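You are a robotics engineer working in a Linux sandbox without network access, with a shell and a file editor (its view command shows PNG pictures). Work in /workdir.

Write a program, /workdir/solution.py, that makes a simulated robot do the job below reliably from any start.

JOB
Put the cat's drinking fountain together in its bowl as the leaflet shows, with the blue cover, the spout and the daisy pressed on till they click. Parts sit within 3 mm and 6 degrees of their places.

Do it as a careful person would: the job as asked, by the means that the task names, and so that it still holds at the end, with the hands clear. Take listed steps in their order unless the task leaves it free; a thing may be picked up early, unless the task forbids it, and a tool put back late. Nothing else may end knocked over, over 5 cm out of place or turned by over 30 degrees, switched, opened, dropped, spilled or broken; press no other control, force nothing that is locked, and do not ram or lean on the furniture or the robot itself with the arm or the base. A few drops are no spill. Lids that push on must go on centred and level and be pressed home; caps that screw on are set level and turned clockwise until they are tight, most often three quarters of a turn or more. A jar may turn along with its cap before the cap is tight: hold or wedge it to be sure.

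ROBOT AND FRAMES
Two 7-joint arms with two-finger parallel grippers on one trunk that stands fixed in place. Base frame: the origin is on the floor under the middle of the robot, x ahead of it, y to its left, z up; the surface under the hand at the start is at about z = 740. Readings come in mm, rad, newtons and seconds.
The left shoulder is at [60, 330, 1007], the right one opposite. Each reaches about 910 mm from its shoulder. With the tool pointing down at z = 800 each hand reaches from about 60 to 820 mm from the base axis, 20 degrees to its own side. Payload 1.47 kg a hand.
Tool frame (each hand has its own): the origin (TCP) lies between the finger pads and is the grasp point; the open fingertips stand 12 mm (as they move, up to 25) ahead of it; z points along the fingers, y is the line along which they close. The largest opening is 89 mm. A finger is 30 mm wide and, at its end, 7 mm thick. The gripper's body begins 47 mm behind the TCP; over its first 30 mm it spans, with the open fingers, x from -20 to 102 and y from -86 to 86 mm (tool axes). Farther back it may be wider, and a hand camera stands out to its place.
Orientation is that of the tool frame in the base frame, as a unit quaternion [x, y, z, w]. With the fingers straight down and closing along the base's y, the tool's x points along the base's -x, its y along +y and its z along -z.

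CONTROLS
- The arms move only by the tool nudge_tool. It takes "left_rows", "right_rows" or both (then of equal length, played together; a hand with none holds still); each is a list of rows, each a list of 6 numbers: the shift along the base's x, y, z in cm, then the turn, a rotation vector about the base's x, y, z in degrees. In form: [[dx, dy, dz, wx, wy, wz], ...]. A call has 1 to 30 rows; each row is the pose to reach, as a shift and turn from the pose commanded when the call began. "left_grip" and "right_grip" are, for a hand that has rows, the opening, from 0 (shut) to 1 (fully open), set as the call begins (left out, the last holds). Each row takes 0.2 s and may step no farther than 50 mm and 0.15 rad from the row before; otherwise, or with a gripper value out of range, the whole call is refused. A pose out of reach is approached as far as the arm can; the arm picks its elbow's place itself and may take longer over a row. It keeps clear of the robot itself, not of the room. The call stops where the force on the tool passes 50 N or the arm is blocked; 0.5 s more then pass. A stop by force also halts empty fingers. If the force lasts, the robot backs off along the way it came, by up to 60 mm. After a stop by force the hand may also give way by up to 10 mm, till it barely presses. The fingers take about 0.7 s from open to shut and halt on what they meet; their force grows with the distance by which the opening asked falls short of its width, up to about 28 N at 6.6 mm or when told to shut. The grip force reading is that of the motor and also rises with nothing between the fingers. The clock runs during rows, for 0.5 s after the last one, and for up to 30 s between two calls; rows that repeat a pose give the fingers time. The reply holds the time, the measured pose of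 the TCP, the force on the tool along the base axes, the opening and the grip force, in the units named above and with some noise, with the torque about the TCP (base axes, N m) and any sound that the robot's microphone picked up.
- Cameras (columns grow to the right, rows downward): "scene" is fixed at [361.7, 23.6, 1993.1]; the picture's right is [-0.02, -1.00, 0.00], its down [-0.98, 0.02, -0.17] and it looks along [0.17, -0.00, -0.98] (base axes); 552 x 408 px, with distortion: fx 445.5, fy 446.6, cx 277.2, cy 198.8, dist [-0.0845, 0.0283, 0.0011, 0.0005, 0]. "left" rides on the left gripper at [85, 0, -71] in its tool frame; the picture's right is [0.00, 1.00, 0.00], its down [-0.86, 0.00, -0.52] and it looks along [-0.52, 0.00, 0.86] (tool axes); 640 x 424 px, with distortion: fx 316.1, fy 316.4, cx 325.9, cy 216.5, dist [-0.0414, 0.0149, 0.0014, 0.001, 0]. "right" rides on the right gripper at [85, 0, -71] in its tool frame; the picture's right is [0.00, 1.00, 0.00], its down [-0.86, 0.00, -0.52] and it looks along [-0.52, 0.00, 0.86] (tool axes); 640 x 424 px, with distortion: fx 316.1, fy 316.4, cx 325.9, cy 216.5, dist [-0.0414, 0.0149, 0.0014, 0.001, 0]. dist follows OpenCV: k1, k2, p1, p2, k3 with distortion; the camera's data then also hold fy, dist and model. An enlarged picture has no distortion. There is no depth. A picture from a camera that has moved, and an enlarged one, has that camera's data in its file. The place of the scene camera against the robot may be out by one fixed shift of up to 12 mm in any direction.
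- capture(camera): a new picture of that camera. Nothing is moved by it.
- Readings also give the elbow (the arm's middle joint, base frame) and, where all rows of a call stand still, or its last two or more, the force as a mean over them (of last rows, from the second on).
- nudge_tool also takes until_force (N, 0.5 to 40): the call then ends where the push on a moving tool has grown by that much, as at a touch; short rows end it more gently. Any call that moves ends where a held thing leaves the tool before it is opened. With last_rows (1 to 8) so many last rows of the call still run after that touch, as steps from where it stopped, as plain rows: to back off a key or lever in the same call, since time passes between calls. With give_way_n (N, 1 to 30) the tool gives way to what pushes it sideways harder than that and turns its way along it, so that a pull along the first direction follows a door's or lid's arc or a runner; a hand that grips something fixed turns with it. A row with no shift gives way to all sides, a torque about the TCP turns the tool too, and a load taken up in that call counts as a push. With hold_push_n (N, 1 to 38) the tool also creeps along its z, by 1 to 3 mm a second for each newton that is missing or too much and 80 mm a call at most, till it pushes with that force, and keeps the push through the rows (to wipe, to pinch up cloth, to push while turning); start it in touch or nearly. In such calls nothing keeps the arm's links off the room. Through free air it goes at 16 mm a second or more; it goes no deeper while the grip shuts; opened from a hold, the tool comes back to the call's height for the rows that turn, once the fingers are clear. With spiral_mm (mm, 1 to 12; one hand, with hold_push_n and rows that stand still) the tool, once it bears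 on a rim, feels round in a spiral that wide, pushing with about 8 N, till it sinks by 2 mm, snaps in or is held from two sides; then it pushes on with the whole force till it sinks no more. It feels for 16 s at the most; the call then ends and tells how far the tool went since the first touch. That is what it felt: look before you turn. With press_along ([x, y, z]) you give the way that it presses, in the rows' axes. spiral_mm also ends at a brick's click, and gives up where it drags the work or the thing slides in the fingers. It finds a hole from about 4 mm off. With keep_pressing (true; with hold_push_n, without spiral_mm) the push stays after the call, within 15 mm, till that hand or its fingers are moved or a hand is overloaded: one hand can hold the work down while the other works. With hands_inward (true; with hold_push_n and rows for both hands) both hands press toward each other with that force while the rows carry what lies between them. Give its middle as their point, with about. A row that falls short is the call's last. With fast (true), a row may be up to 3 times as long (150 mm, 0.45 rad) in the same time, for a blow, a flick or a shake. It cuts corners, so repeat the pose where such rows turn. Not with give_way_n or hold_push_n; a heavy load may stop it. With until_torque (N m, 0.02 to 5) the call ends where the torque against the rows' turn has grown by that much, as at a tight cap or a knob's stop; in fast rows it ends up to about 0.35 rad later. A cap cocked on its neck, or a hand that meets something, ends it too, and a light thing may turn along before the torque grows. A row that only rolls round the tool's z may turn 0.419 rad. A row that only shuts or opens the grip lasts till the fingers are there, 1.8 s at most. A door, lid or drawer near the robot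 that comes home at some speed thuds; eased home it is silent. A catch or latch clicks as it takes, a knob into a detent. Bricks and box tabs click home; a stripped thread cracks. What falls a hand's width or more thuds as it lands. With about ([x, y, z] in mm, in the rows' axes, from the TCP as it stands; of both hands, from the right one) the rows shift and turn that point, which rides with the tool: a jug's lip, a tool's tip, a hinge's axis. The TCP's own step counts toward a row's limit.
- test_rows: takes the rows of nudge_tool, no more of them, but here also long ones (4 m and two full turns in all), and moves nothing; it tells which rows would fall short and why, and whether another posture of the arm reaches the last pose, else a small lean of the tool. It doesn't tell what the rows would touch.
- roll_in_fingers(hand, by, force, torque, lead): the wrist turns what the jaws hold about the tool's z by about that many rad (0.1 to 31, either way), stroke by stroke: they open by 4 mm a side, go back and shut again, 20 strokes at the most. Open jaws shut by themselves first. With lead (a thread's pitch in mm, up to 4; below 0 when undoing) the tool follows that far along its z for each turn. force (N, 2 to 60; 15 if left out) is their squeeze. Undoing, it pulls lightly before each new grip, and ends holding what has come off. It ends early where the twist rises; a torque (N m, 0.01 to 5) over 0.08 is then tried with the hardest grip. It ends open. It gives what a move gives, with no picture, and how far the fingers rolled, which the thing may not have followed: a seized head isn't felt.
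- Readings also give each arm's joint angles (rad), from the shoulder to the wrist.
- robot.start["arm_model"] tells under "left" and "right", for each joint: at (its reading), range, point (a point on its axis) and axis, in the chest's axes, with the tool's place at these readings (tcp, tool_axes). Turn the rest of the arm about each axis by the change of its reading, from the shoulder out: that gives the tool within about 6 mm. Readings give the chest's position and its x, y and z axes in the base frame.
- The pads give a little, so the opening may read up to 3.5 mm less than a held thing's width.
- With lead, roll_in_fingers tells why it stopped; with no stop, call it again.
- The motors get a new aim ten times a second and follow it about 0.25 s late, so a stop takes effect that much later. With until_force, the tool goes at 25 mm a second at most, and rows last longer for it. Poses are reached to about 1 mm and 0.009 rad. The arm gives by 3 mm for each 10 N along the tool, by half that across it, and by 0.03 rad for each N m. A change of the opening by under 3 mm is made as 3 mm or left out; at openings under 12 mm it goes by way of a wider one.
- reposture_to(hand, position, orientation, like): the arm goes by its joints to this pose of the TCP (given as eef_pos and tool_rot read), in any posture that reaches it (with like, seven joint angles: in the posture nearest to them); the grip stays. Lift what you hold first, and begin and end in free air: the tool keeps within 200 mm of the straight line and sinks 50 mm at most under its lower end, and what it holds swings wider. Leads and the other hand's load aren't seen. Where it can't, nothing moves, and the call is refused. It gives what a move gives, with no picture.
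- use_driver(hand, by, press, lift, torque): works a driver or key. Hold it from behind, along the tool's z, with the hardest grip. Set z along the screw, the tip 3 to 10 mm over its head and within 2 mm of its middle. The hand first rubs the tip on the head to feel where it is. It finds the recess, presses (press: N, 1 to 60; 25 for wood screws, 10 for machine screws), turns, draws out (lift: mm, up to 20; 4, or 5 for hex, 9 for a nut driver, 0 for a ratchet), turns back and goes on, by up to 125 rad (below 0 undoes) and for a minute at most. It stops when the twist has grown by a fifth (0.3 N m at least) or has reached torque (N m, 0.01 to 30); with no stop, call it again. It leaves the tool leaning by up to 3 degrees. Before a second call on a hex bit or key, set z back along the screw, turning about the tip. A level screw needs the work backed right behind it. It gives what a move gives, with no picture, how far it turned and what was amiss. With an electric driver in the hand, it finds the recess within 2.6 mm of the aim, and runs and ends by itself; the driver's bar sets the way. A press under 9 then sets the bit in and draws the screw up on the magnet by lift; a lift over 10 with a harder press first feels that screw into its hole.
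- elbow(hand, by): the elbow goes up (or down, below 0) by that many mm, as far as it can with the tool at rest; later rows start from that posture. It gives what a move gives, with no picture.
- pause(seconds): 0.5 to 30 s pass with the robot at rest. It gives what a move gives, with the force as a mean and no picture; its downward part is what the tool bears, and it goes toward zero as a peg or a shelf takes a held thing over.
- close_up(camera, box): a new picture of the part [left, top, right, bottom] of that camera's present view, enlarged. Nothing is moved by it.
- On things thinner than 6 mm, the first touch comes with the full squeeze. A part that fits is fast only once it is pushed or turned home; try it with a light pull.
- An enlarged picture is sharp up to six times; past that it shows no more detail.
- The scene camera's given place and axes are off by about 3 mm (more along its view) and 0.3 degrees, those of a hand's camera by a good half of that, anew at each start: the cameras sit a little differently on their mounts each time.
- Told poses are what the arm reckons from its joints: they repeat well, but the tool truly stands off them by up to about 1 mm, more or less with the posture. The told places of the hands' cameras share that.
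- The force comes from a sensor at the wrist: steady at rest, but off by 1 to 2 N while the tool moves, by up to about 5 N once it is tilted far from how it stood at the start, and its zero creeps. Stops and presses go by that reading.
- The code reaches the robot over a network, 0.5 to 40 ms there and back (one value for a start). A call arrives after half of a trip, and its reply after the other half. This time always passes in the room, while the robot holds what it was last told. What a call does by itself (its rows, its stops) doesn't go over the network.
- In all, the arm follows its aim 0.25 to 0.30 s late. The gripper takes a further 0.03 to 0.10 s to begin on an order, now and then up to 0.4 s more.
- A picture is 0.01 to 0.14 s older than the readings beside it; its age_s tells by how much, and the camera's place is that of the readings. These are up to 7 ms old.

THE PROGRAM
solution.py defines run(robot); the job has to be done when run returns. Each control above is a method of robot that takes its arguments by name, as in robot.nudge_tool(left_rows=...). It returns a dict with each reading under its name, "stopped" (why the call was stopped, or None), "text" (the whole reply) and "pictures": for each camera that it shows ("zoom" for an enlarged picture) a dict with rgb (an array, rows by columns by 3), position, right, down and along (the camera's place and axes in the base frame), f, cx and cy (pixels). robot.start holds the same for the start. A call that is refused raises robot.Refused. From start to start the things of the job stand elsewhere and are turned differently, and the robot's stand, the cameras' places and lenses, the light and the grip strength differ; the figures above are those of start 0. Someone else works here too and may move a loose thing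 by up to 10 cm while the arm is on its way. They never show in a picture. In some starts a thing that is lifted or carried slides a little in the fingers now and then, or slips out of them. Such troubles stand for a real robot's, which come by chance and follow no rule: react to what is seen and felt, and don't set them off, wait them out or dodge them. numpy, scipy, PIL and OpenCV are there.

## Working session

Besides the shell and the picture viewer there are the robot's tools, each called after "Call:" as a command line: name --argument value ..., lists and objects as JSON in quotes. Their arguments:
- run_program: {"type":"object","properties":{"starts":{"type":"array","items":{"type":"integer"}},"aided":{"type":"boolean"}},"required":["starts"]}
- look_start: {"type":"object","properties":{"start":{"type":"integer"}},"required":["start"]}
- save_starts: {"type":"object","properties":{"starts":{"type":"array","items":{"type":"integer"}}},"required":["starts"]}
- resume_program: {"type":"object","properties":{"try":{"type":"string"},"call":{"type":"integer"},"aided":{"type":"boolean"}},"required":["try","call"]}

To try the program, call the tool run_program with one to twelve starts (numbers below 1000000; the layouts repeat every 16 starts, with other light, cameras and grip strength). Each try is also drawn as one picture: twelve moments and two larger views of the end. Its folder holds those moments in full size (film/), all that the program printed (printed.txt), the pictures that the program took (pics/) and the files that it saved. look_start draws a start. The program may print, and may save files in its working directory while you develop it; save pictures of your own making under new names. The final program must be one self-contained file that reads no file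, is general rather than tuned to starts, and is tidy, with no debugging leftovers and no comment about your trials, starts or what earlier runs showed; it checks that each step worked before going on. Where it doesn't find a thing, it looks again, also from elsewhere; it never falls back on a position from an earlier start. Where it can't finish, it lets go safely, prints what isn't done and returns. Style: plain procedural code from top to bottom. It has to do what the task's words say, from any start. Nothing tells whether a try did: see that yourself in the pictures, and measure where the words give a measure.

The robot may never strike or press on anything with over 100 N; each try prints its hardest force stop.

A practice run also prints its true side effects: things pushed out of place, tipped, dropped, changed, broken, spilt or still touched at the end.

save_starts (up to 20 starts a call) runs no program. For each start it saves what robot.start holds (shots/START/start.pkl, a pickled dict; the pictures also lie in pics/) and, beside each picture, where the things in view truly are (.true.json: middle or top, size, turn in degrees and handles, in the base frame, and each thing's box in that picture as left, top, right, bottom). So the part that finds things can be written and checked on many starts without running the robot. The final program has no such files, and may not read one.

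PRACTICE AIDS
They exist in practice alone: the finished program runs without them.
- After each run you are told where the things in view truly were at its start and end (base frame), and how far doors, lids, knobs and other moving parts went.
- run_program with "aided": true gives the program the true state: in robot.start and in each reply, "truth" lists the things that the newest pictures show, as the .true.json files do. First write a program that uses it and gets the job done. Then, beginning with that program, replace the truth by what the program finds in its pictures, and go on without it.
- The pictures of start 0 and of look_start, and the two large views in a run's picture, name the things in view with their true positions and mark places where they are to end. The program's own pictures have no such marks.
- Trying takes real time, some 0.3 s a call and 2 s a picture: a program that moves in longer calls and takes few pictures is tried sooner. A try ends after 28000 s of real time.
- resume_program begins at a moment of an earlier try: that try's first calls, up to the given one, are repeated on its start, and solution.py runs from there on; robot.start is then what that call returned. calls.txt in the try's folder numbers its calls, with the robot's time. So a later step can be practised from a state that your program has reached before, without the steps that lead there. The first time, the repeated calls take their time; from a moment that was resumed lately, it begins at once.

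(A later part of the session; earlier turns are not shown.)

```bash
cd /workdir; cat src/g_job.py
```

```text
# ---------------------------------------------------------------- finding the parts

def leaflet(room):
    """The leaflet behind the parts, as steps that lean away from its foot."""
    rows, columns = np.nonzero(room[:300, 230:-230])
    if len(rows) < 500:
        return []
    foot, ends = 1020 - rows.max(), 450 - np.array([columns.max(), columns.min()])
    half = (ends[1] - ends[0]) / 2
    steps = [box(LIGHT, 0.55 * z, 200, -half, half, z, z + 30) for z in range(0, 270, 30)]
    model = shape(steps, [line((0, -half, 0), (200, half, 270))])
    return [(model, frame([foot, ends.mean(), TABLE]))]


def survey(job):
    """Find every loose thing with the scene camera. Once one went missing, they may lie tipped."""
    park(job)
    eye = camera_pose(job.lenses["scene"])
    tiles = [enlarged(job, "scene", eye, grid(185 * X, 225 * Y, 1, 1) + [x, y, TABLE])
             for x in (470, 820) for y in (-430, 0, 430)]
    view = plan_view([as_picture(tile, shifted(camera_pose(tile), job.scene_shift))
                      for tile in tiles])
    ways = {name: rests(model)[:None if job.last_seen else 1] for name, model in MODELS.items()}
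    job.poses, room = spot_things(view, ways, job.poses, job.placed)
    job.room = leaflet(room)


def measure(job, name, reach, span=0, tilt=0.1, others_too=False):
    """Measure a resting thing with the hand camera; None if it isn't seen there.

    Little of it in sight allows only a small search. With others_too it may rest another
    way, and that way wins which explains the most edges.
    """
    model, pose = MODELS[name], job.poses[name]
    pictures = [look(job, name, edge_points(model, pose),
                     reach + 2 + others_too * model["height"] / 3)]
    if in_sight(job, name) < 100 and not others_too:
        reach = min(reach, 1.5)
    fits = [locate(pictures, model, pose, reach, span, tilt)]
    if others_too and (fits[0][1] < 0.7 or name in job.last_seen):
        for rest in rests(model):
            shift = (middle_of(model, pose) - middle_of(model, rest)) * [1, 1, 0]
            fits.append(locate(pictures, model, shifted(rest, shift), reach, 180, 2))
    good = [((share - 0.48) * len(outline(pictures[0], model, seen)[0]), seen)
            for seen, share in fits if share > 0.48]
    return max(good, key=first, default=(0, None))[1]


def levelled(pose, height):
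    return frame([*pose[:2, 3], height], bearing(pose[:, 0]) * Z)


def measure_stack(job, name, reach, span=0):
    """Measure a thing that is in place, and move all that is in place with it.

    Returns that move, or None if the thing isn't seen.
    """
    before, seen = job.poses[name], measure(job, name, reach, span)
    if seen is None:
        return None
    change = levelled(seen, before[2, 3]) @ inverse(before)
    for other in job.placed:
        job.poses[other] = change @ job.poses[other]
    job.measured_by = job.hand
    return change


def hover(job, point, height, gap, hands=SIDE, turns=range(-90, 91, 15)):
    """Bring a hand over a point; returns the tool's pose with the fingertips on that point."""
    options = []
    for hand in hands:
        now, outward = wrist(hand, tool_pose(job, hand)), bearing(point - shoulder(hand))
        for turn in turns:
            for tilt in range(0, 49, 8):
                tool = turned(upright_tool(point, outward + turn), tilt * heading(outward - 90))
                tool = backed(tool, tip(gap))
                cost = posture_cost(hand, tool, 8) + tilt / 2 + (hand != job.hand)
                options.append((cost + abs(turn - now) / 100, hand, tool))
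    cost, hand, tool = min(options, key=first)
    if cost == np.inf:
        raise RuntimeError("a thing lies out of reach")
    use(job, hand)
    travel(job, raised(hand, tool, height), gap)
    return tool


def search_round(job, name, place):
    """Look round a place from two sides with a hand camera, for a thing that lies anyhow."""
    pictures = []
    for turn in (-50, 50):
        hover(job, place, 120, 88, turns=[turn])
        pictures.append(look(job, name, [place], 100 + MODELS[name]["radius"] / 2))
    pose, agree = locate_fallen(pictures, MODELS[name], place, obstacles(job, name))
    if agree > 0.5:
        job.poses[name] = pose


def find(job, name):
    """Find a thing with the scene camera, or else from close by, place after place."""
    survey(job)
    last = job.last_seen.get(name, FAR * Z)
    if name in job.poses and length(middle_of(MODELS[name], job.poses[name]) - last) > 15:
        return
    job.poses.pop(name, None)
    bowl = job.poses["bowl"][:3, 3] if job.placed else FAR * Y
    table = [np.array([x, y, TABLE]) for x in (420, 590, 760) for y in range(-425, 426, 170)]
    for place in [last, bowl, *sorted(table, key=lambda place: length(place - last))]:
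        if length(place) < FAR:
            height = 60 if length((place - bowl)[:2]) < 70 else 15
            attempt(job, search_round, name, np.r_[place[:2], TABLE + height])
        if name in job.poses:
            return
    raise LookupError(f"the {name} can't be found")


def find_bowl(job):
    """Measure the bowl with a hand camera, and by it how far the scene camera is out."""
    rough = job.poses["bowl"]
    hover(job, apply(rough, 90 * Z), 75, 88)
    pose = measure(job, "bowl", 20, 90)
    if pose is None:
        miss(job, "bowl", "isn't where it was seen")
    job.scene_shift = (pose - rough)[:3, 3] * [1, 1, 0]
    job.poses = {name: shifted(old, job.scene_shift) for name, old in job.poses.items()}
    job.room = [(model, shifted(old, job.scene_shift)) for model, old in job.room]
    job.poses["bowl"], job.measured_by = levelled(pose, TABLE), job.hand
    job.placed.append("bowl")


def find_stack(job, hand):
    """Measure the bowl, or what covers it, with this hand; it may have been moved."""
    name = [name for name in ("bowl", "tray", "dish") if name in job.placed][-1]
    for height, reach, span in ((75, 5, 0), (160, 110, 0), (75, 8, 90)):
        hover(job, apply(job.poses["bowl"], 90 * Z), height, 88, [hand])
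        if measure_stack(job, name, reach, span) is not None and reach < 10:
            return
    job.measured_by = None
    raise RuntimeError("the bowl can't be found")


# ---------------------------------------------------------------- taking a part

def plan_for(job, name):
    """A move to the part's seat if that is due and one move does it, else to a better place.

    There it is to rest as upright as it can. If no grip of its own fits, it is moved as it lies.
    """
    model, pose = MODELS[name], job.poses[name]
    plan = name == list(MODELS)[len(job.placed)] and plan_move(job, name, seats(job, name))
    for anyhow in (False, True):
        for rest in sorted(rests(model), key=lambda rest: abs(lean(rest) - anyhow * lean(pose))):
            plan = plan or plan_move(
                job, name, free_places(job, name, middle_of(model, pose), rest), anyhow)
    if not plan:
        miss(job, name, "can't be taken where it seems to lie")
    return plan


def shut_in_by(job, name):
    """A later part that can be taken now, but no more once this one is in place."""
    after = SimpleNamespace(**vars(job))
    after.poses = job.poses | {name: seats(job, name).poses[0]}
    for other in job.poses:
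        if other not in job.placed + [name] and not can_take(after, other) and can_take(job, other):
            return other


def see_again(job, name, reach, span):
    flat = lean(job.poses[name]) < 2 and job.poses[name][2, 3] < TABLE + 3
    if flat:
        job.poses[name] = levelled(job.poses[name], TABLE)
    pose = measure(job, name, reach, span, 0.1 if flat else 2, others_too=span > 90)
    if pose is None:
        miss(job, name, "is no longer where it was")
    job.poses[name] = pose


def squeezed(model, in_hand, factor):
    """The model of a soft part that is narrowed by this factor between the fingers."""
    way, edges = in_hand[1, :3], model["edges"].copy()
    for columns in (slice(0, 3), slice(3, 6)):
        edges[:, columns] += min(0, factor - 1) * np.outer(edges[:, columns] @ way, way)
    return dict(model, edges=edges)


def take(job, name):
    """Go to a part, measure it, and grip it. Returns the plan that this was done by."""
    model = MODELS[name]
    for reach, span in ((24 if name in job.last_seen else 14, 180), (4, 4)):
        plan = plan_for(job, name)
        hold = inverse(job.poses[name]) @ plan.tool
        if plan.hand != job.measured_by and not plan.aside:
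            find_stack(job, plan.hand)
        use(job, plan.hand)
        travel(job, backed(plan.tool, 30), plan.grip["open"])
        if reach < 10:
            job.tried.append(plan.tool)
            approach(job, backed(plan.tool, 30))
        see_again(job, name, reach, span)
    tool = job.poses[name] @ hold
    settle(job, backed(tool, 30))
    glide(job, tool, 2, until_force=4)
    if length((tool_pose(job) - tool)[:3, 3]) > 2.5:
        glide(job, backed(tool, 30))
        raise RuntimeError(f"the fingers met something beside the {name}")
    set_gap(job, plan.grip["ask"])
    if not max(1, plan.grip["ask"] - 4) < read(job, "finger_gap") < plan.grip["open"] - 3:
        set_gap(job, plan.grip["open"])
        glide(job, backed(tool, 30))
        raise RuntimeError(f"the fingers missed the {name}")
    in_hand = inverse(tool_pose(job)) @ job.poses[name]
    in_hand[1, 3] = inverse(hold)[1, 3]
    job.held, job.tried = SimpleNamespace(name=name, model=model, pose=in_hand, grip=plan.grip), []
    return plan


def measure_held(job):
    """See how the part sits in the fingers; it may have slid, swung or drooped."""
    held, model = job.held, job.held.model
    pictures = [look(job, held.name, edge_points(model, tool_pose(job) @ held.pose), 8)]
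    if len(outline(pictures[0], model, tool_pose(job) @ held.pose)[0]) < 30:
        return
    if model.get("soft"):
        model = squeezed(model, held.pose, read(job, "finger_gap") / (held.grip["width"] - 1.6))
    tool = tool_pose(job)
    expected, across = tool @ held.pose, tool[:3, 1]
    level = unit(np.cross(Z, across))
    axes = np.array([level, across, np.cross(level, across)]).T
    pivot = apply(inverse(held.pose), (tip(held.grip["width"]) - held.grip["depth"]) * Z)
    droop = 5 if abs(middle_of(model, held.pose)[1]) > 50 else 1
    pose, share = fit(pictures, model, expected, [0.8, 0.3, 0.5, 0.6 * droop, 2, 0.8], expected,
                      axes, pivot)
    swung = [turned(expected, axes @ [3 * sag, swing, 0], apply(expected, pivot))
             for sag in range(1 - droop, droop) for swing in sorted(range(-24, 25, 2), key=abs)]
    slid = search_edges(pictures, model, swung, grid(axes[:, 0], axes[:, 2], 9, 1), 1)
    for reach in (2.5, 1.5):
        slid, better = fit(pictures, model, slid, [1.2, 0.3, 4, droop, 8, 0.8], expected,
                           axes, pivot, reach)
    if better > share + 0.08:
        pose, share = slid, better
    if share < 0.35:
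        raise RuntimeError(f"the {held.name} doesn't sit in the fingers as it should")
    held.pose = inverse(tool) @ pose


# ---------------------------------------------------------------- putting it down

def choose_goal(job, goals):
    held = job.held
    choice = puttings(job, job.hand, held.name, inverse(held.pose), held.grip["open"], goals)
    return cheapest(choice)[1]


def carrying(job, goal, height=0):
    """The tool's pose that has the held part this high over the goal."""
    return shifted(goal, height * Z) @ inverse(job.held.pose)


def height_over(job, goal):
    middle = job.held.model["middle"]
    return (apply(tool_pose(job) @ job.held.pose, middle) - apply(goal, middle))[2]


def lower(job, goal, below):
    """Lower the held part gently till it touches; returns how high over the goal it is."""
    glide(job, carrying(job, goal, -below), 1, until_force=3)
    return height_over(job, goal)


def let_go(job):
    held, job.held = job.held, None
    job.poses[held.name] = tool_pose(job) @ held.pose
    set_gap(job, held.grip["open"])
    glide(job, backed(tool_pose(job), 30), 6)


def set_down(job, goal):
    """Stand the held part on the table."""
    name = job.held.name
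    travel(job, carrying(job, goal))
    glide(job, carrying(job, goal, 12), 5, until_force=5)
    lower(job, goal, 8)
    let_go(job)
    job.poses[name] = goal


def line_up(job, goal, reach):
    """Measure the held part and what it goes on, and return the goal moved to suit."""
    measure_held(job)
    base = job.held.model["on"][0]
    change = measure_stack(job, base, reach) if in_sight(job, base) >= 15 else None
    if change is None and reach > 2 and in_sight(job, base) >= 100:
        job.measured_by = None
        raise RuntimeError("the bowl is no longer where it was")
    return goal if change is None else change @ goal


def ease_in(job, goal):
    """Lower the held part onto its seat, feeling round where it catches. Tells if it is down."""
    model, aim, height = job.held.model, goal, height_over(job, goal)
    for angle in range(0, 1000, 137):
        settle(job, carrying(job, aim, height), 0.3)
        free, start, height = read(job, "force"), height, lower(job, aim, 2)
        if height > model["slack"] and model.get("tight"):
            send(job, np.zeros((2, 6)), hold_push_n=8, spiral_mm=2, press_along=[0, 0, -1])
            height = height_over(job, goal)
        if height < model["slack"]:
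            return True
        side = (read(job, "force") - free) * [1, 1, 0]
        if length(side) > 0.8 and not model.get("tight"):
            aim = shifted(aim, 0.7 * unit(side))
        elif start - height < 4:
            aim = shifted(goal, 1.5 * heading(angle))
        height += 3
        glide(job, shifted(tool_pose(job), 3 * Z))
        measure_held(job)
    return False


def put_in(job, goal):
    """Carry the held part to its seat, ease it in and let go."""
    name, entry = job.held.name, job.held.model["entry"]
    travel(job, carrying(job, goal, entry + 45))
    goal = line_up(job, goal, 4)
    for height in [entry + 7] + [entry - 7] * (entry > 30):
        settle(job, carrying(job, goal, height_over(job, goal)))
        approach(job, carrying(job, goal, height))
        goal = line_up(job, goal, 1.5)
    if not ease_in(job, goal):
        raise RuntimeError(f"the {name} doesn't go into its place")
    let_go(job)
    job.poses[name] = goal


def press(job, tool, clicks):
    """Press with the fingertips till so many parts have clicked, or the force is at its limit.

    The arm gives way outward as it pushes, so each step also draws it in and undoes
    the drift and the side force of the last one.
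    """
    approach(job, shifted(tool, 6 * Z))
    settle(job, shifted(tool, 6 * Z))
    free = read(job, "force")
    glide(job, shifted(tool, -3 * Z), 0.7, until_force=2)
    inward, sent = unit((shoulder(job.hand) - tool[:3, 3]) * [1, 1, 0]), np.zeros(6)
    for _ in range(30):
        now, force = tool_pose(job), read(job, "force") - free
        if job.clicks >= clicks or force[2] > 42:
            break
        down = 2.5 if force[2] < 36 else 1.5
        aside = ((tool - now)[:3, 3] + 0.25 * force) * [1, 1, 0]
        row = np.r_[np.clip(aside, -2, 2) + down * (0.45 * inward - Z), turn_between(now, tool) / 2]
        sent += row
        if not send(job, [row / 2, row, row, row]):
            break
    send(job, [(np.r_[3 * Z, 0, 0, 0] - sent) * k / 8 for k in range(1, 9)])
    glide(job, shifted(tool_pose(job), 25 * Z))


def in_place(job, name):
    """Whether the part, as last measured, sits in its seat."""
    model, pose = MODELS[name], job.poses[name]
    for seat in seats(job, name).poses:
        off = middle_of(model, pose) - middle_of(model, seat)
        turn = length(turn_between(seat, pose))
        if not model["period"] or model.get("spins"):
            turn = lean(pose)
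        if length(off[:2]) < 2.6 and abs(off[2]) < 3 and turn < 5:
            return True
    return False


def check_seat(job, name):
    """Look whether the part sits in its place, and click it home if it is one that clicks."""
    model, base = MODELS[name], MODELS[name]["on"][-1]
    level, gap = model.get("press", (model["height"], 70))
    top = apply(job.poses[name], model["middle"] * [1, 1, 0] + level * Z)
    tool = hover(job, top, 100 if model["wide"] else 55, max(gap, 50))
    change = measure_stack(job, base, 4) if in_sight(job, base) >= 15 else None
    if change is not None:
        job.poses[name] = change @ job.poses[name]
    seen = measure(job, name, 5, 30, tilt=2)
    if seen is None:
        miss(job, name, "isn't in its place")
    job.poses[name] = seen
    if not in_place(job, name):
        raise RuntimeError(f"the {name} sits askew")
    job.poses[name] = levelled(seen, TABLE + model["seat"])
    job.placed.append(name)
    clicks = sum("press" in MODELS[other] for other in job.placed)
    for _ in range(3):
        if "press" in model and job.clicks < clicks:
            set_gap(job, gap)
            tool[:3, 3] = apply(job.poses[name], level * Z)
            press(job, backed(tool, tip(gap)), clicks)


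def put_aside(job):
    """Set the held part down on the table, as nearly upright as the hand can."""
    held = job.held
    near = middle_of(held.model, tool_pose(job) @ held.pose)
    for rest in sorted(rests(held.model), key=lean):
        goal = choose_goal(job, free_places(job, held.name, near, rest))
        if goal is not None:
            return set_down(job, goal)
    now = tool_pose(job) @ held.pose
    set_down(job, shifted(now, (TABLE - undersides(held.model, now)[:, 2].min()) * Z))


def fit_part(job, name):
    """One go at a part: to its seat, or to a place from which it can get there."""
    if job.held:
        put_aside(job)
    if name not in job.poses:
        find(job, name)
    if name == "bowl":
        return find_bowl(job)
    if in_place(job, name):
        return check_seat(job, name)
    name = shut_in_by(job, name) or name
    plan = take(job, name)
    travel(job, tool_pose(job))
    measure_held(job)
    goal = None if plan.aside else choose_goal(job, seats(job, name))
    if goal is None:
        put_aside(job)
    else:
        put_in(job, goal)
        check_seat(job, name)


# ---------------------------------------------------------------- the job

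def new_job(robot):
    job = SimpleNamespace(robot=robot, reading=robot.start, lenses=robot.start["pictures"],
                          mounts={}, poses={}, last_seen={}, placed=[], room=[], tried=[], clicks=0,
                          hand=None, held=None, measured_by=None, scene_shift=np.zeros(3))
    for hand in SIDE:
        job.mounts[hand] = inverse(tool_pose(job, hand)) @ camera_pose(job.lenses[hand])
    return job


def get_ready(job, hand):
    """Bring an arm into a known posture and measure its camera."""
    use(job, hand)
    unwind(job)
    calibrate(job, hand)


def attempt(job, step, *arguments):
    """Do a step, and report it if it goes wrong."""
    try:
        step(job, *arguments)
    except (RuntimeError, ValueError, job.robot.Refused) as trouble:
        print(f"Setback: {trouble}.")


def assemble(job):
    """Fit the parts in the leaflet's order, each with several goes, up to one that fails."""
    for name in MODELS:
        for _ in range(14):
            if name not in job.placed:
                attempt(job, fit_part, name)
        if name not in job.placed:
            raise LookupError(f"the {name} didn't get into its place")


def run(robot):
    job = new_job(robot)
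    for hand in SIDE:
        attempt(job, get_ready, hand)
    try:
        assemble(job)
    except LookupError as trouble:
        print(f"Giving up: {trouble}.")
    if job.held:
        attempt(job, put_aside)
    attempt(job, park)
    undone = [f"the {name} is not in place" for name in MODELS if name not in job.placed]
    if job.clicks < sum("press" in MODELS[name] for name in job.placed):
        undone.append("not every click was heard")
    print("Not done: " + "; ".join(undone) + "." if undone else "The fountain is together.")
```

```bash
cd /workdir; cat src/e_motion.py src/f_plan.py
```

```text
# ---------------------------------------------------------------- moving
# The job holds the robot, its last reading, the clicks heard, the poses of the things,
# the names of those that are in place, the hand at work and what that hand holds.
# A step that goes wrong raises RuntimeError.

SIDE = {"left": 1, "right": -1}


def shoulder(hand):
    return np.array([60.0, 330 * SIDE[hand], 1007])


def upright_tool(position, camera):
    """The tool pointing down, with its camera toward this bearing."""
    return frame(position, (camera + 180) * Z) @ DOWN


def tilt_of(tool):
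    return upright_turn(-tool[:3, 2])


def camera_bearing(tool):
    """The bearing of the hand's camera, once the tool is set upright."""
    x, z = tool[..., :3, 0], tool[..., :3, 2]
    return bearing(x * (1 - z[..., 2:]) + z * x[..., 2:])


def wrist(hand, tool):
    """How far the wrist is turned from the middle of its range."""
    return wrap(camera_bearing(tool) - bearing(tool[..., :3, 3] - shoulder(hand)))


def stretch(hand, tool):
    """How far the wrist is from the shoulder; 649 with the arm straight."""
    axis = tool[..., :3, 2]
    arm = tool[..., :3, 3] - 247 * axis - shoulder(hand)
    return np.hypot((arm * axis).sum(-1), length(np.cross(arm, axis)) - 76)


def raised(hand, tool, rise):
    """The pose raised, and drawn in as far as it takes to keep it in reach."""
    high = shifted(tool, rise * Z)
    excess = max(0, stretch(hand, high) - max(636, min(644, stretch(hand, tool))))
    return shifted(high, excess * unit((shoulder(hand) - tool[:3, 3]) * [1, 1, 0]))


def read(job, name, hand=None):
    return np.array(job.reading[f"{hand or job.hand}_{name}"], float)


def tool_pose(job, hand=None):
    pose = frame(read(job, "eef_pos", hand))
    pose[:3, :3] = Rotation.from_quat(read(job, "tool_rot", hand)).as_matrix()
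    return pose


def listen(job, reply):
    """Count the parts that click home, less those that pop off again."""
    sounds = " ".join(re.findall(r"heard.*", reply["text"]))
    job.clicks += len(re.findall(r"snap|click", sounds)) - sounds.count("pop")
    return reply


def note(job, reply):
    """Keep a reply; tells whether its call ran to the end."""
    job.reading = listen(job, reply)
    if job.held and read(job, "finger_gap") < 1:
        lose(job)
    return not reply["stopped"]


def miss(job, name, how):
    """Give up a thing's pose, and keep it only as a place to search round."""
    job.last_seen[name] = middle_of(MODELS[name], job.poses.pop(name))
    raise RuntimeError(f"the {name} {how}")


def lose(job):
    held, job.held = job.held, None
    job.poses[held.name] = tool_pose(job) @ held.pose
    miss(job, held.name, "slipped out of the fingers")


def send(job, rows, gap=None, **guards):
    """Play rows of shifts in mm and turns in degrees."""
    guards[job.hand + "_rows"] = (np.array(rows) / [10, 10, 10, 1, 1, 1]).tolist()
    if gap is not None:
        guards[job.hand + "_grip"] = float(min(1, gap / FULLY_OPEN))
    return note(job, job.robot.nudge_tool(**guards))


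def set_gap(job, gap):
    """Move the fingers. A soft part that gives between them may cut the call short."""
    if not send(job, np.zeros((4, 6)), gap):
        send(job, np.zeros((4, 6)), gap)


def follow(job, poses, gap=None, **guards):
    start, poses = tool_pose(job), poses + poses[-1:] * 2
    for done in range(0, len(poses), 30):
        some = poses[done:done + 30]
        rows = [[*(pose - start)[:3, 3], *turn_between(start, pose)] for pose in some]
        if not send(job, rows, None if done else gap, **guards):
            return False
        start = some[-1]
    return True


def path(hand, start, end, step, ease=False):
    """Poses on a straight line, turning the way that keeps the wrist in its range."""
    shift, lean_by = (end - start)[:3, 3], tilt_of(end) - tilt_of(start)
    swing = wrap(bearing(end[:3, 3] - shoulder(hand)) - bearing(start[:3, 3] - shoulder(hand)))
    turn = wrist(hand, end) - wrist(hand, start) + swing
    count = max(length(shift) / step, np.hypot(turn, length(lean_by)) / 7.5)
    shares = np.linspace(0, 1, int(count * (1.6 if ease else 1)) + 2)[1:]
    return [turned(upright_tool(start[:3, 3] + s * shift, camera_bearing(start) + s * turn),
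                   tilt_of(start) + s * lean_by)
            for s in (np.sin(shares * np.pi / 2) ** 2 if ease else shares)]


def glide(job, tool, step=10, gap=None, **guards):
    return follow(job, path(job.hand, tool_pose(job), tool, step), gap, **guards)


def settle(job, tool, margin=0.5):
    """Correct the last fraction of a millimetre, in free air."""
    for _ in range(3):
        now = tool_pose(job)
        if length((tool - now)[:2, 3]) < margin and length(turn_between(now, tool)) < margin:
            return
        glide(job, tool, 4)
    if length((tool - tool_pose(job))[:3, 3]) > 2:
        raise RuntimeError("the arm falls short of its aim")


def approach(job, tool):
    """Go to a pose near other things, ready to stop at a touch."""
    if not any(glide(job, tool, 5, until_force=5) for _ in range(2)):
        raise RuntimeError("the hand met something on its way")
    settle(job, tool, 1.5)


def overhead(job, tool):
    """The pose raised till the hand, with what it holds, clears all things."""
    points, held = hand_points(40), job.held
    if held:
        points = np.vstack([points, edge_points(held.model, held.pose)])
    top = max([TABLE + 90] + [edge_points(MODELS[name], pose)[:, 2].max()
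                              for name, pose in job.poses.items()
                              if not (held and name == held.name)])
    return raised(job.hand, tool, max(0, top + 18 - apply(tool, points)[:, 2].min()))


def unwind(job):
    """Bring the arm, from high over the table, into a posture that is far from its limits."""
    tool = upright_tool([430, 300 * SIDE[job.hand], 1010], -60 * SIDE[job.hand])
    note(job, job.robot.reposture_to(
        hand=job.hand, position=tool[:3, 3].tolist(), like=[0.3, -0.5, -0.4, 2.4, -0.2, 1.25, -1.0],
        orientation=Rotation.from_matrix(tool[:3, :3]).as_quat().tolist()))


def travel(job, tool, gap=None):
    """Rise clear of all things and go to over this pose.

    A soft part that gives in the grip can stop the arm as a lost one does, so look at it.
    """
    step = 28 if job.held else 45
    for go in range(3):
        now = tool_pose(job)
        high, end = overhead(job, now), overhead(job, tool)
        risen = high[2, 3] < now[2, 3] + 1 or follow(job, path(job.hand, now, high, step / 2, True))
        if risen and follow(job, path(job.hand, tool_pose(job), end, step, True), gap):
            if go or length((tool_pose(job) - end)[:3, 3]) < 10:
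                return
            glide(job, raised(job.hand, tool_pose(job), 80))
            unwind(job)
        elif job.held and "left the tool" in job.reading["stopped"]:
            measure_held(job)
        else:
            break
    raise RuntimeError("the hand was stopped on its way")


def rest_pose(hand):
    return upright_tool([200, 490 * SIDE[hand], 1000], 49 * SIDE[hand])


def park(job):
    if job.hand:
        travel(job, rest_pose(job.hand))
    job.hand = None


def use(job, hand):
    """Work with this hand, with the other one out of the way."""
    if hand != job.hand:
        park(job)
    job.hand = hand


# ---------------------------------------------------------------- looking

def whole_view(job, camera, pose, others=()):
    """The camera's whole field of view from this pose, to work out what it would show."""
    lens = job.lenses[camera]
    return dict(rgb=lens["rgb"], pose=pose, f=lens["f"], middle=[lens["cx"], lens["cy"]],
                others=others)


def enlarged(job, camera, pose, points):
    """The data of a picture that just holds these points, for a camera at this pose."""
    view = whole_view(job, camera, pose)
    size, pixels = np.array(view["rgb"].shape[1::-1]), project(view, points)
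    low, high = np.clip([pixels.min(0) - 6, pixels.max(0) + 6], 0, size)
    span = size * np.clip(np.max((high - low) / size), 1 / 6, 1)
    corner = np.clip((low + high - span) / 2, 0, size - span)
    corners = [int(value) for value in (*corner, *(corner + span))]
    return listen(job, job.robot.close_up(camera=camera, box=corners))["pictures"]["zoom"]


def in_the_way(job, name):
    """All that may hide this thing from the working hand's camera."""
    held, tool = job.held and job.held.name, tool_pose(job)
    things = [(MODELS[other], pose) for other, pose in job.poses.items()
              if other not in (name, held) and length((pose - tool)[:2, 3]) < 260]
    if held and held != name:
        things.append((job.held.model, tool @ job.held.pose))
    return things + [(fingers(read(job, "finger_gap")), tool)]


def in_sight(job, name):
    """How many points of a thing's edges the working hand's camera has in sight."""
    view = whole_view(job, job.hand, tool_pose(job) @ job.mounts[job.hand], in_the_way(job, name))
    return len(outline(view, MODELS[name], job.poses[name])[0])


def look(job, name, points, margin):
    """A picture of these points of a thing from the working hand, once that is at rest."""
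    note(job, job.robot.pause(seconds=0.5))
    camera = tool_pose(job) @ job.mounts[job.hand]
    points = np.vstack(points + grid(X, Y, 1, 1)[:, None] * margin)
    return as_picture(enlarged(job, job.hand, camera, points), camera, in_the_way(job, name))


def calibrate(job, hand):
    """Find how the camera really sits on its hand, from the fingers in its picture."""
    for camera in (-40, 20, -100):
        travel(job, upright_tool([520, 300 * SIDE[hand], 930], camera * SIDE[hand]), 36)
        model = fingers(read(job, "finger_gap"))
        picture = dict(look(job, None, edge_points(model, tool_pose(job)), 6), others=())
        tool = tool_pose(job)
        rough = search_edges([picture], model, [tool], grid(X, Y, 8, 0.5), 0.5)
        seen, share = fit([picture], model, rough, [2, 2, 2, 0.2, 0.2, 0.2], expected=tool)
        if share > 0.7:
            job.mounts[hand] = inverse(seen) @ picture["pose"]
            return


# ---------------------------------------------------------------- choosing how to take and put
# A choice has poses to choose from, a first cost for each, and a further cost that is
# worked out only for those that may win. What can't be done costs infinitely much.

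def obstacles(job, but):
    return [(MODELS[name], pose) for name, pose in job.poses.items() if name != but] + job.room


def room_for(points, things):
    """The least distance of these points from the things, up to 12 mm."""
    least = 12.0
    for model, pose in things:
        near = points[length(points - middle_of(model, pose)) < model["size"] + 15]
        if len(near):
            least = min(least, clearance(model, pose, near).min())
    return least


def posture_cost(hand, tools, rise=0):
    """How awkward these poses, and the way straight up from them, are for the arm."""
    tilt, turn = 180 - lean(tools), np.abs(wrist(hand, tools))
    far = np.maximum(stretch(hand, tools), stretch(hand, shifted(tools, rise * Z)))
    near = np.minimum(stretch(hand, tools), stretch(hand, shifted(tools, 110 * Z)))
    cost = tilt / 12 + (turn / 100) ** 2 + (np.maximum(0, far - 600) / 22) ** 2
    cost += np.maximum(0, far - 640) / 3 + np.maximum(0, 240 - near) / 20
    return np.where((tilt > 56) | (turn > 135) | (far > 646) | (near < 180), np.inf, cost)


def table_cost(tools, gap, least):
    """How near the open hand comes to the table at these poses."""
    low = (tools[:, 2, :3] @ hand_points(gap, FAR).T).min(1) + tools[:, 2, 3] - TABLE
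    return np.where(low < least, np.inf, 2 * np.maximum(0, 1.5 - low))


def backed(tool, distance):
    return tool @ frame(-distance * Z)


def crowding_cost(hand, tool, gap, things, least):
    """How narrow it is for the open hand at this pose and on its way there."""
    room = 12.0
    for back, up in ((0, 0), (15, 0), (30, 0), (30, 20), (30, 45), (30, 75), (0, 25), (0, 60)):
        points = apply(raised(hand, backed(tool, back), up), hand_points(gap))
        room = min(room, room_for(points[points[:, 2] < TABLE + 200], things))
        if room < least:
            return np.inf
    return (12 - room) / 6 + max(0, 3 * least - room)


@functools.cache
def spins(period):
    """The turns after which a thing looks just the same."""
    return np.array([frame(turn=angle * Z) for angle in range(0, 360, period or 15)])


def cheapest(choice, limit=np.inf):
    """The whole cost and the pose of the best of a choice; no pose if none is under the limit."""
    best = None
    for k in np.argsort(choice.costs):
        if choice.costs[k] >= limit:
            break
        cost = choice.costs[k] + choice.further_cost(choice.poses[k])
        if cost < limit:
            limit, best = cost, choice.poses[k]
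    return limit, best


def takings(job, hand, name, hold, gap):
    """The choice of the tool's poses for taking the part where it lies, with this hold.

    Poses like those that were just tried in vain cost more.
    """
    model, pose, things = MODELS[name], job.poses[name], obstacles(job, name)

    def further_cost(tool):
        if room_for(apply(tool, hand_points(gap)), [(model, pose)]) < 0:
            return np.inf
        eye = (backed(tool, 30) @ job.mounts[hand])[:3, 3]
        seen = unhidden(eye, edge_points(model, pose)[::9], things, 0).mean()
        return crowding_cost(hand, tool, gap, things, 2) + 6 * (1 - seen)

    tools = pose @ spins(model["period"]) @ hold
    turn = np.abs(wrist(hand, tools) - wrist(hand, tool_pose(job, hand)))
    costs = posture_cost(hand, tools) + table_cost(tools, gap, -1.5)
    costs += turn / 400 if hand == job.hand else 0.3
    for tried in job.tried:
        costs += 3 * (length(((tools - tried) @ job.mounts[hand])[:, :3, 3]) < 35)
    return SimpleNamespace(poses=tools, costs=costs, further_cost=further_cost)


def puttings(job, hand, name, hold, gap, goals):
    """The choice of the part's poses for putting it on one of the goals, with this hold."""
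    model, things = MODELS[name], obstacles(job, name)
    rise, drop = (0, 0) if goals.aside else (model["entry"] + 12, model.get("drop", 0))

    def further_cost(goal):
        return crowding_cost(hand, shifted(goal @ hold, drop * Z), gap, things, 1 + goals.aside)

    tools = goals.poses @ hold
    costs = goals.costs + posture_cost(hand, tools, rise)
    costs[costs < np.inf] += table_cost(tools[costs < np.inf], gap, -4)
    return SimpleNamespace(poses=goals.poses, costs=costs, further_cost=further_cost)


def pinches(model, pose):
    """Grips on the middle of a small part from all sides, however it lies."""
    middle, grips = middle_of(model, pose), []
    for yaw in range(0, 360, 15):
        across = np.abs((edge_points(model, pose) - middle) @ heading(yaw + 90))
        width = 2 * np.ceil(np.max(across + model["edges"][:, 6]))
        one = grip(middle, yaw, width, 4, (width - 10) * model.get("soft", 0), 4, cost=width / 10)
        if one["open"] < FULLY_OPEN:
            grips.append(dict(one, pose=inverse(pose) @ one["pose"]))
    return grips


def holds(job, name, anyhow=False):
    """The ways to hold a part as it lies: cost, grip and the tool's pose on the part."""
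    model, tipped = MODELS[name], round(lean(job.poses[name]))
    grips, tilts = model["grips"], range(-48, 49, 4)
    if anyhow:
        grips, tilts = pinches(model, job.poses[name]), range(-48, 49, 12)
    elif tipped > 10:
        tilts = {wrap(tilt + side * tipped) for tilt in range(-55, 56, 5) for side in (-1, 1)}
        grips = grips + model.get("spare_grips", [])
        grips += [dict(one, open=round(one["width"] + 8), cost=one["cost"] + 3) for one in grips]
    return [(one["cost"] + abs(aside) / 9 + (depth < one["depth"]) * 2, one,
             one["pose"] @ frame(turn=tilt * Y) @ frame([aside, 0, depth - tip(one["width"])]))
            for one in grips for tilt in sorted(tilts, key=abs)
            for aside in (0, 5, -5, 9, -9) for depth in {one["depth"], 4}]


def can_take(job, name):
    return any(cheapest(takings(job, hand, name, hold, one["open"]))[1] is not None
               for _, one, hold in holds(job, name) for hand in SIDE)


def plan_move(job, name, goals, anyhow=False):
    """The best hand, grip and taking pose for moving a part to one of the goals, or None."""
    ways, best, least = [], None, np.inf
    for cost, one, hold in holds(job, name, anyhow):
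        for hand in SIDE:
            taking = takings(job, hand, name, hold, one["open"])
            if taking.costs.min() < np.inf:
                putting = puttings(job, hand, name, hold, one["open"], goals)
                bound = cost + taking.costs.min() + putting.costs.min()
                ways.append((bound, cost, hand, one, taking, putting))
    for bound, cost, hand, one, taking, putting in sorted(ways, key=first):
        if bound >= least - 0.2:
            break
        to_take, tool = cheapest(taking, least - cost - putting.costs.min())
        to_put, goal = cheapest(putting, least - cost - to_take) if tool is not None else (0, None)
        if goal is not None:
            least = cost + to_take + to_put
            best = SimpleNamespace(hand=hand, grip=one, tool=tool, goal=goal, aside=goals.aside)
    return best


def seats(job, name):
    """The goals where the part belongs. A filter fits either half of the tray that is free."""
    model, turn = MODELS[name], bearing(job.poses["tray" if "filter" in name else "bowl"][:, 0])
    place = np.mean([job.poses[other][:3, 3] for other in model["on"]], 0)
    place[2] = job.poses["bowl"][2, 3] + model["seat"]
    poses = frame(place, turn * Z) @ spins(180 if model is FILTER else model["period"])
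    for other in job.placed:
        if MODELS[other] is model and other != name:
            poses = poses[poses[:, :3, 0] @ job.poses[other][:3, 0] < 0]
    return SimpleNamespace(poses=poses, costs=np.zeros(len(poses)), aside=False)


def righting_cost(job, name, pose):
    """How awkward it is to take a tipped part with the hand leaning toward its top."""
    model, top = MODELS[name], bearing(pose[:3, 2])
    if lean(pose) < 5:
        return 0.0
    gap = model["grips"][0]["open"]
    tool = turned(upright_tool(middle_of(model, pose), top + 180), 50 * heading(top + 90))
    tool = backed(tool, tip(gap) - 4)
    cost, hand = min((float(posture_cost(hand, tool)), hand) for hand in SIDE)
    return cost + crowding_cost(hand, tool, gap, obstacles(job, name), 2) if cost < np.inf else cost


def free_places(job, name, near, rest):
    """Goals on the table for resting this way, in easy reach and with room all round."""
    model, places, tipped = MODELS[name], grid(X, Y, 480, 30) + [540, 0, TABLE], lean(rest) > 5
    reach = np.min([length((places - shoulder(hand))[:, :2]) for hand in SIDE], 0)
    room = np.min([length((places - middle_of(other, pose))[:, :2]) - other["radius"]
                   for other, pose in obstacles(job, name)], 0) - model["radius"]
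    cost = length((places - near)[:, :2]) / 200 + np.maximum(0, 70 + 30 * tipped - room) / 10
    cost[(room < 20) | (reach > 620) | (np.abs(places[:, 0] - 540) > 150)
         | (np.abs(places[:, 1]) > 530 - model["radius"])] = np.inf
    goals, alike = [], spins(model["period"])
    for k in np.argsort(cost)[:4]:
        for turn in range(0, 360 if tipped else model["period"] or 1, 30):
            pose = frame(turn=turn * Z) @ rest
            pose = shifted(pose, (places[k] - middle_of(model, pose)) * [1, 1, 0])
            goals.append((cost[k] + righting_cost(job, name, pose), pose @ alike))
    goals = sorted(goals, key=first)[:16 if tipped else None]
    return SimpleNamespace(poses=np.vstack([poses for _, poses in goals]), aside=True,
                           costs=np.repeat([cost for cost, _ in goals], len(alike)))
```

```bash
cd /workdir; cat dev/tail.py dev/lib.py dev/t_sv.py dev/ed.py; ls shots | head -100; ls runs | tail -20; df -h /workdir | tail -1
```

```text
# ---- development hooks
import time as _time, pickle as _pickle, os as _os, traceback as _tb
np.set_printoptions(precision=1,suppress=True,linewidth=200)
_LOG=open('log.txt','w'); _S=dict(n=0,job=None,truth=[],t0=_time.time())
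_os.makedirs('ov',exist_ok=True)
_NAMES={'bowl':'fountain bowl','dish':'drinking dish','tray':'filter tray','first filter':'carbon filter','second filter':'carbon filter','daisy':'plastic daisy','foam ring':'foam ring','motor':'cordless pump motor','cover':'rotor cover','spout':'riser spout','rotor':'pump rotor'}
def _log(*a):
    j=_S['job']; _LOG.write(('%5.0f '%j.reading['t'] if j else '')+' '.join(str(x) for x in a)+'\n'); _LOG.flush()
_print=print
def print(*a): _log('PRINT',*a); _print(*a)
def _wrap(name,after=None,before=None):
    f=globals()[name]
    def g(*a,**k):
        if a and isinstance(a[0],SimpleNamespace): _S['job']=a[0]
        if before: before(*a,**k)
        t=_time.time(); r=f(*a,**k); _S['dt']=_time.time()-t
        if after: after(r,*a,**k)
        return r
    globals()[name]=g
def _pose(P): return f'{P[:3,3]} yaw {bearing(P[:,0]):.1f} lean {lean(P):.1f}' if P is not None else 'None'
def _tool(j,T,h=None): return f'{T[:3,3]} beta {wrist(h or j.hand,T):.0f} tilt {length(tilt_of(T)):.0f} far {stretch(h or j.hand,T):.0f}'
def _true(name,P):
    ts=[t for t in _S['truth'] if t['name']==_NAMES[name]]
    if not ts or P is None: return ''
    m=apply(P,MODELS[name]['middle']); t=min(ts,key=lambda t:length(m-t['centre']))
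    return f"| true d {m[:2]-t['centre'][:2]} z {t['foot_top_z'][0]} yaw {t['yaw']} tilt {t['tilt']}"
def _note(j,r):
    ex=[l for l in r['text'].split('\n') if l and not l.startswith(('stopped in row','t:','left_','right_','chest','left joints','right joints','truth'))]
    if ex or r['stopped'] or _S.get('v'): _log('   reply',r[j.hand+'_eef_pos'],'F',r[j.hand+'_force'],'gap',r[j.hand+'_finger_gap'],str(r['stopped']).replace('the force on the tool changed by as much as was asked','touch')[31:75],str(ex)[:250])
_wrap('note',before=_note)
_fit=fit
def _draw(picture,model,P,q):
    _S['n']+=1; im=np.uint8(255*(np.clip(picture['rgb'][:,:,::-1],0,255)/255.)**0.7).copy(); pts,_=outline(picture,model,P)
    for u in project(picture,pts): cv2.circle(im,(int(u[0]*16),int(u[1]*16)),14,(0,0,255),-1,cv2.LINE_AA,4)
    cv2.putText(im,f"{_S['n']} {q:.2f}",(4,30),0,1,(0,255,0),2); cv2.imwrite(f"ov/{_S['n']:03d}.jpg",im); _S['fit']=_S.get('fit','')+f"#{_S['n']} q {q:.2f} n {len(pts)} "
def fit(pictures,model,*a,**k):
    P,q=_fit(pictures,model,*a,**k)
    if 'seen' not in pictures[0] and len(pictures)==1: _draw(pictures[0],model,P,q)
    return P,q
def _slim(p): return dict(rgb=np.uint8(p['rgb']),f=p['f'],cx=p['middle'][0],cy=p['middle'][1],pose=p['pose'],others=p['others'])
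def _fallen(r,pictures,model,place,things):
    name=[n for n in MODELS if MODELS[n] is model][0]
    _pickle.dump(dict(pics=[_slim(p) for p in pictures],name=name,place=place,things=things,truth=_S['truth']),open(f"fallen{_S['n']+1:03d}.pkl",'wb'))
    for p in pictures: _draw(p,model,*r)
    _log('  fallen %.0fs'%_S['dt'],name,'round',place,_fits(),_pose(r[0]),_true(name,r[0]))
_wrap('locate_fallen',_fallen)
def _fits(): return _S.pop('fit','')
def enlarged(job,camera,pose,points,_f=enlarged):
    rb=job.robot
    def close_up(**k):
        r=rb.close_up(**k); _S['truth']=r.get('truth') or []; return r
    job.robot=SimpleNamespace(close_up=close_up)
    try: return _f(job,camera,pose,points)
    finally: job.robot=rb
_wrap('calibrate',lambda r,j,h:_log('calibrate',h,j.mounts[h][:3,3],_fits()))
_wrap('survey',lambda r,j,*a:_log('survey %.0fs'%_S['dt'],' '.join(f"{n[:4]}{middle_of(MODELS[n],P)[:2].round()}{round(lean(P)) or ''}" for n,P in sorted(j.poses.items(),key=lambda t:list(MODELS).index(t[0])) if n not in j.placed)))
_wrap('measure',lambda r,j,n,*a,**k:_log('  measure',n,_fits(),_pose(r),'moved',(r-j.poses[n])[:3,3] if r is not None else '',_true(n,r)))
_wrap('measure_held',lambda r,j:_log('  held',_fits(),'moved',(j.held.pose-_S['hp'])[:3,3],turn_between(_S['hp'],j.held.pose),'gap',read(j,'finger_gap'),_true(j.held.name,tool_pose(j)@j.held.pose)),lambda j:_S.update(hp=j.held.pose.copy()))
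_wrap('plan_for',lambda r,j,n:_log(' plan %.1fs'%_S['dt'],n,r.hand,'STAGE%.0f'%lean(r.goal) if r.aside else 'final','grip',([g['pose'] is r.grip['pose'] for g in MODELS[n]['grips']]+[True]).index(True),'w',r.grip['width'],r.grip['open'],_tool(j,r.tool,r.hand),'->',r.goal[:3,3].round()))
_wrap('ease_in',lambda r,j,g:_log('  eased',r,'%.1f'%height_over(j,g)))
_wrap('take',lambda r,j,n:_log(' took',n,'gap',read(j,'finger_gap'),'in hand',j.held.pose[:3,3]))
_wrap('lower',lambda r,j,g,b:_log('  lowered to %.1f'%r,'off',(tool_pose(j)@j.held.pose-g)[:2,3],'F',read(j,'force')))
_wrap('press',lambda r,j,*a:(_S.update(v=0),_log(' pressed',j.clicks)),lambda j,T,c:(_S.update(v=1),_log(' press',_tool(j,T))))
def _state(j,n):
    _log('PART',n,'call',_S['calls'],'real %.0f'%(_time.time()-_S['t0']))
    _pickle.dump({k:v for k,v in vars(j).items() if k not in ('robot','reading','lenses')},open(f"state{_S['calls']}.pkl",'wb'))
_wrap('fit_part',None,_state)
class _Count:
    def __init__(s,r): s._r=r; s.start=r.start; s.Refused=r.Refused
    def __getattr__(s,n):
        def f(**k):
            _S['calls']+=1; return getattr(s._r,n)(**k)
        return f
_S['calls']=0
_RESUME=None
_new=new_job; _ready=get_ready
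def get_ready(job,hand):
    if not _RESUME: _ready(job,hand)
def new_job(robot):
    if not _RESUME: return _new(robot)
    import base64,zlib
    d=_pickle.loads(zlib.decompress(base64.b64decode(_RESUME[1])))
    d.setdefault('tried',[])
    if d['held']: d['held'].model=MODELS[d['held'].name]
    lenses={c:robot.capture(camera=c)['pictures'][c] for c in ('scene','left','right')}
    job=SimpleNamespace(robot=robot,reading=robot.pause(seconds=0.5),lenses=lenses,**d); _S['calls']+=_RESUME[0]
    return job
_wrap('park',lambda r,j:_log('  parked',j.reading['left_joint angles'],j.reading['right_joint angles']) if _S.get('v') else None)
_run=run
def run(robot):
    try: _run(_Count(robot))
    except Exception:
        _log(_tb.format_exc()); raise
    finally:
        j=_S['job']; _log('END',j.placed,j.clicks,_fits())
        T=robot.capture(camera='scene').get('truth') or []
        for t in T: _log('  true',t['name'],t['centre'],t['yaw'],t['tilt'],t['foot_top_z'])
import glob,pickle,json,sys,os
_s=''.join(open(f).read() for f in sorted(glob.glob('/workdir/src/[a-z]_*.py')))
open('/tmp/_all.py','w').write(_s)
exec(compile(_s,'/tmp/_all.py','exec'))
np.set_printoptions(precision=2,suppress=True,linewidth=200)
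NOM=np.eye(4); NOM[:3,:3]=Rotation.from_matrix(np.array([[0,1,0],[-0.8561,0,-0.5169],[-0.5169,0,0.8561]]).T).as_matrix(); NOM[:3,3]=[85,0,-71]
def overlay(pic,items,gamma=0.7,s=1.5):
    im=cv2.resize(np.uint8(255*(np.clip(pic['rgb'][:,:,::-1],0,255)/255.)**gamma),None,fx=s,fy=s,interpolation=cv2.INTER_CUBIC)
    for k,it in enumerate(items):
        P,a=outline(pic,*it)
        for u in (project(pic,P)+0.5)*s-0.5:
            cv2.circle(im,(int(round(u[0]*16)),int(round(u[1]*16))),14,[(0,0,255),(0,255,0),(0,255,255),(255,0,255)][k%4],-1,cv2.LINE_AA,4)
    return im
def sheet(ims,cols,path='/tmp/m.png',w=None):
    if w: ims=[cv2.resize(i,(w,int(i.shape[0]*w/i.shape[1])),interpolation=cv2.INTER_AREA) for i in ims]
    H=max(i.shape[0] for i in ims); W=max(i.shape[1] for i in ims)
    out=np.zeros((H*((len(ims)+cols-1)//cols),W*cols,3),np.uint8)
    for k,i in enumerate(ims): out[k//cols*H:k//cols*H+i.shape[0],k%cols*W:k%cols*W+i.shape[1]]=i
    cv2.imwrite(path,out)
def label(im,t):
    cv2.putText(im,t,(4,22),0,0.7,(0,0,0),4); cv2.putText(im,t,(4,22),0,0.7,(255,255,255),1); return im
def bundle(views,make,par,free,iters=6,win=(1.0,0.7,0.5,0.4,0.3,0.3),psig=2.0):
    """views: dict(pic,key,pose(expected),doubt,others,arg); par: dict; refines par and one pose per key"""
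    par=dict(par); p0=dict(par); keys=list(dict.fromkeys(v['key'] for v in views))
    cur={v['key']:v.get('init',v['pose']).copy() for v in views}; n=len(free); N=n+6*len(keys)
    def pts(m,pose,pic):
        eye,edges=pic['pose'][:3,3],m['edges']
        points,along,radius=apply(pose,edges[:,:3]),edges[:,3:6]@pose[:3,:3].T,edges[:,6:]
        side=np.cross(along,eye-points); share=np.clip(radius/np.maximum(length(side),1e-6)[:,None],-1,1); side=unit(side)
        return points+radius*(side*np.sqrt(1-share**2)+np.cross(side,along)*share)
    for w in win:
        H=np.zeros((N,N)); g=np.zeros(N); tot=[]
        for v in views:
            pic=v['pic']; pose=cur[v['key']]; m=make(par,v.get('arg')); k=n+6*keys.index(v['key'])
            P,ac=outline(pic,m,pose,v.get('others',()))
            if len(P)<10: continue
            A=pts(m,pose,pic); idx=np.array([np.argmin(length(A-p)) for p in P])
            sc=pixels_per_mm(pic,P.mean(0)); px=project(pic,P); W=max(2.5,w*sc)
            off,cl=nearest_edges(pic,px,ac,W)
            E=np.zeros((len(P),N)); ax=v.get('axes',np.eye(3))
            for j,name in enumerate(free):
                for e in (1e-3,-1e-3):
                    m2=make({**par,name:par[name]+e},v.get('arg'))
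                    if len(m2['edges'])==len(m['edges']):
                        d=pts(m2,pose,pic)[idx]-P
                        if np.abs(d).max()<0.1: E[:,j]=((project(pic,P+d)-px)*ac).sum(1)/e; break
            for j,mv in enumerate([a+0*P for a in ax.T]+[np.cross(np.radians(a),P-pose[:3,3]) for a in ax.T]):
                E[:,k+j]=((project(pic,P+mv/10)-px)*ac).sum(1)*10
            nz=0.3+0.05*sc; wt=cl/(1+(off/max(nz,0.5*W))**2)**2*min(1,100/len(P))/nz**2
            H+=E.T*wt@E; g+=E.T*wt@off; tot.append(np.mean((cl>0.5)&(np.abs(off)<0.8+0.1*sc)))
        done=set()
        for v in views:
            if v['key'] in done: continue
            done.add(v['key']); k=n+6*keys.index(v['key']); pose=cur[v['key']]; ax=v.get('axes',np.eye(3))
            st=1/np.square(v['doubt']); H[k:k+6,k:k+6]+=np.diag(st); g[k:k+6]-=st*np.r_[(pose-v['pose'])[:3,3]@ax,turn_between(v['pose'],pose)@ax]
        for j,name in enumerate(free): H[j,j]+=1/psig**2; g[j]-=(par[name]-p0[name])/psig**2
        d=np.linalg.solve(H,g)
        for j,name in enumerate(free): par[name]+=d[j]
        done=set()
        for v in views:
            if v['key'] in done: continue
            done.add(v['key']); k=n+6*keys.index(v['key']); ax=v.get('axes',np.eye(3)); cur[v['key']]=shifted(turned(cur[v['key']],ax@d[k+3:k+6]),ax@d[k:k+3])
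    sd=np.sqrt(np.diag(np.linalg.inv(H)))
    print(' '.join(f'{name}={par[name]:.2f}({sd[j]:.2f})' for j,name in enumerate(free)),'share',np.round(np.mean(tot),2))
    return par,cur
exec(open('/workdir/dev/lib.py').read())
def view_of(R,k=0):
    fs=[f for f in sorted(glob.glob(f'/workdir/runs/{R}/pics/*_zoom.json'),key=lambda f:int(f.split('/')[-1].split('_')[0])) if json.load(open(f))['position'][2]>1500][6*k:6*k+6]
    ps=[]
    for f in fs:
        j=json.load(open(f)); j['rgb']=cv2.imread(f[:-4]+'png')[:,:,::-1]; ps.append(as_picture(j,camera_pose(j)))
    return plan_view(ps) if ps else None
PAL=np.array([[80,140,190],[0,0,0],[255,255,255],[255,80,0],[0,255,255]],float)
if __name__=='__main__':
    ims=[]
    for R in sys.argv[1:]:
        v=view_of(R); sh=colour_shares(v)
        poses,room=spot_things(v,{n:rests(m)[:1] for n,m in MODELS.items()},{},[])
        print(R,{n:middle_of(MODELS[n],P)[:2].round().tolist() for n,P in poses.items()})
        ims+=[overlay(v,[(MODELS[n],P) for n,P in poses.items()],s=1,gamma=1),np.uint8(PAL[sh.argmax(0)])]
    sheet(ims,2 if len(ims)>2 else 1,w=800 if len(ims)>2 else 1200)
def sub(path,pairs):
    path='/workdir/'+path; s=open(path).read()
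    for a,b in pairs:
        assert a in s,(path,a[:70]); s=s.replace(a,b)
    open(path,'w').write(s)
def put(path,start,end,text):
    path='/workdir/'+path; s=open(path).read(); a=s.index(start); b=s.index(end,a+1) if end else len(s)
    open(path,'w').write(s[:a]+text+s[b:])
0
1
10
11
12
13
14
15
2
3
4
5
6
7
8
9
033_start109
034_start112
034_start113
034_start114
034_start115
034_start120
034_start121
034_start122
034_start123
035_start2000
035_start2001
035_start2002
035_start2003
035_start2004
035_start2005
035_start2006
035_start2007
036_start2001
036_start2002
036_start2003
/dev/vda        252G  5.7G   76G   7% /
```

Call:
save_starts --starts '[2001,2002,3000,3001,3002,3003,3004,3005,3006,3007,3008,3009,3010,3011,3012,3013,3014,3015,3016,3017]'

```text
shots/2001: start.pkl, pics/000_scene.true.json, pics/000_right.true.json, pics/000_left.true.json
shots/2002: start.pkl, pics/000_scene.true.json, pics/000_right.true.json, pics/000_left.true.json
shots/3000: start.pkl, pics/000_scene.true.json, pics/000_right.true.json, pics/000_left.true.json
shots/3001: start.pkl, pics/000_scene.true.json, pics/000_right.true.json, pics/000_left.true.json
shots/3002: start.pkl, pics/000_scene.true.json, pics/000_right.true.json, pics/000_left.true.json
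shots/3003: start.pkl, pics/000_scene.true.json, pics/000_right.true.json, pics/000_left.true.json
shots/3004: start.pkl, pics/000_scene.true.json, pics/000_right.true.json, pics/000_left.true.json
shots/3005: start.pkl, pics/000_scene.true.json, pics/000_right.true.json, pics/000_left.true.json
shots/3006: start.pkl, pics/000_scene.true.json, pics/000_right.true.json, pics/000_left.true.json
shots/3007: start.pkl, pics/000_scene.true.json, pics/000_right.true.json, pics/000_left.true.json
shots/3008: start.pkl, pics/000_scene.true.json, pics/000_right.true.json, pics/000_left.true.json
shots/3009: start.pkl, pics/000_scene.true.json, pics/000_right.true.json, pics/000_left.true.json
shots/3010: start.pkl, pics/000_scene.true.json, pics/000_right.true.json, pics/000_left.true.json
shots/3011: start.pkl, pics/000_scene.true.json, pics/000_right.true.json, pics/000_left.true.json
shots/3012: start.pkl, pics/000_scene.true.json, pics/000_right.true.json, pics/000_left.true.json
shots/3013: start.pkl, pics/000_scene.true.json, pics/000_right.true.json, pics/000_left.true.json
shots/3014: start.pkl, pics/000_scene.true.json, pics/000_right.true.json, pics/000_left.true.json
shots/3015: start.pkl, pics/000_scene.true.json, pics/000_right.true.json, pics/000_left.true.json
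shots/3016: start.pkl, pics/000_scene.true.json, pics/000_right.true.json, pics/000_left.true.json
shots/3017: start.pkl, pics/000_scene.true.json, pics/000_right.true.json, pics/000_left.true.json
```

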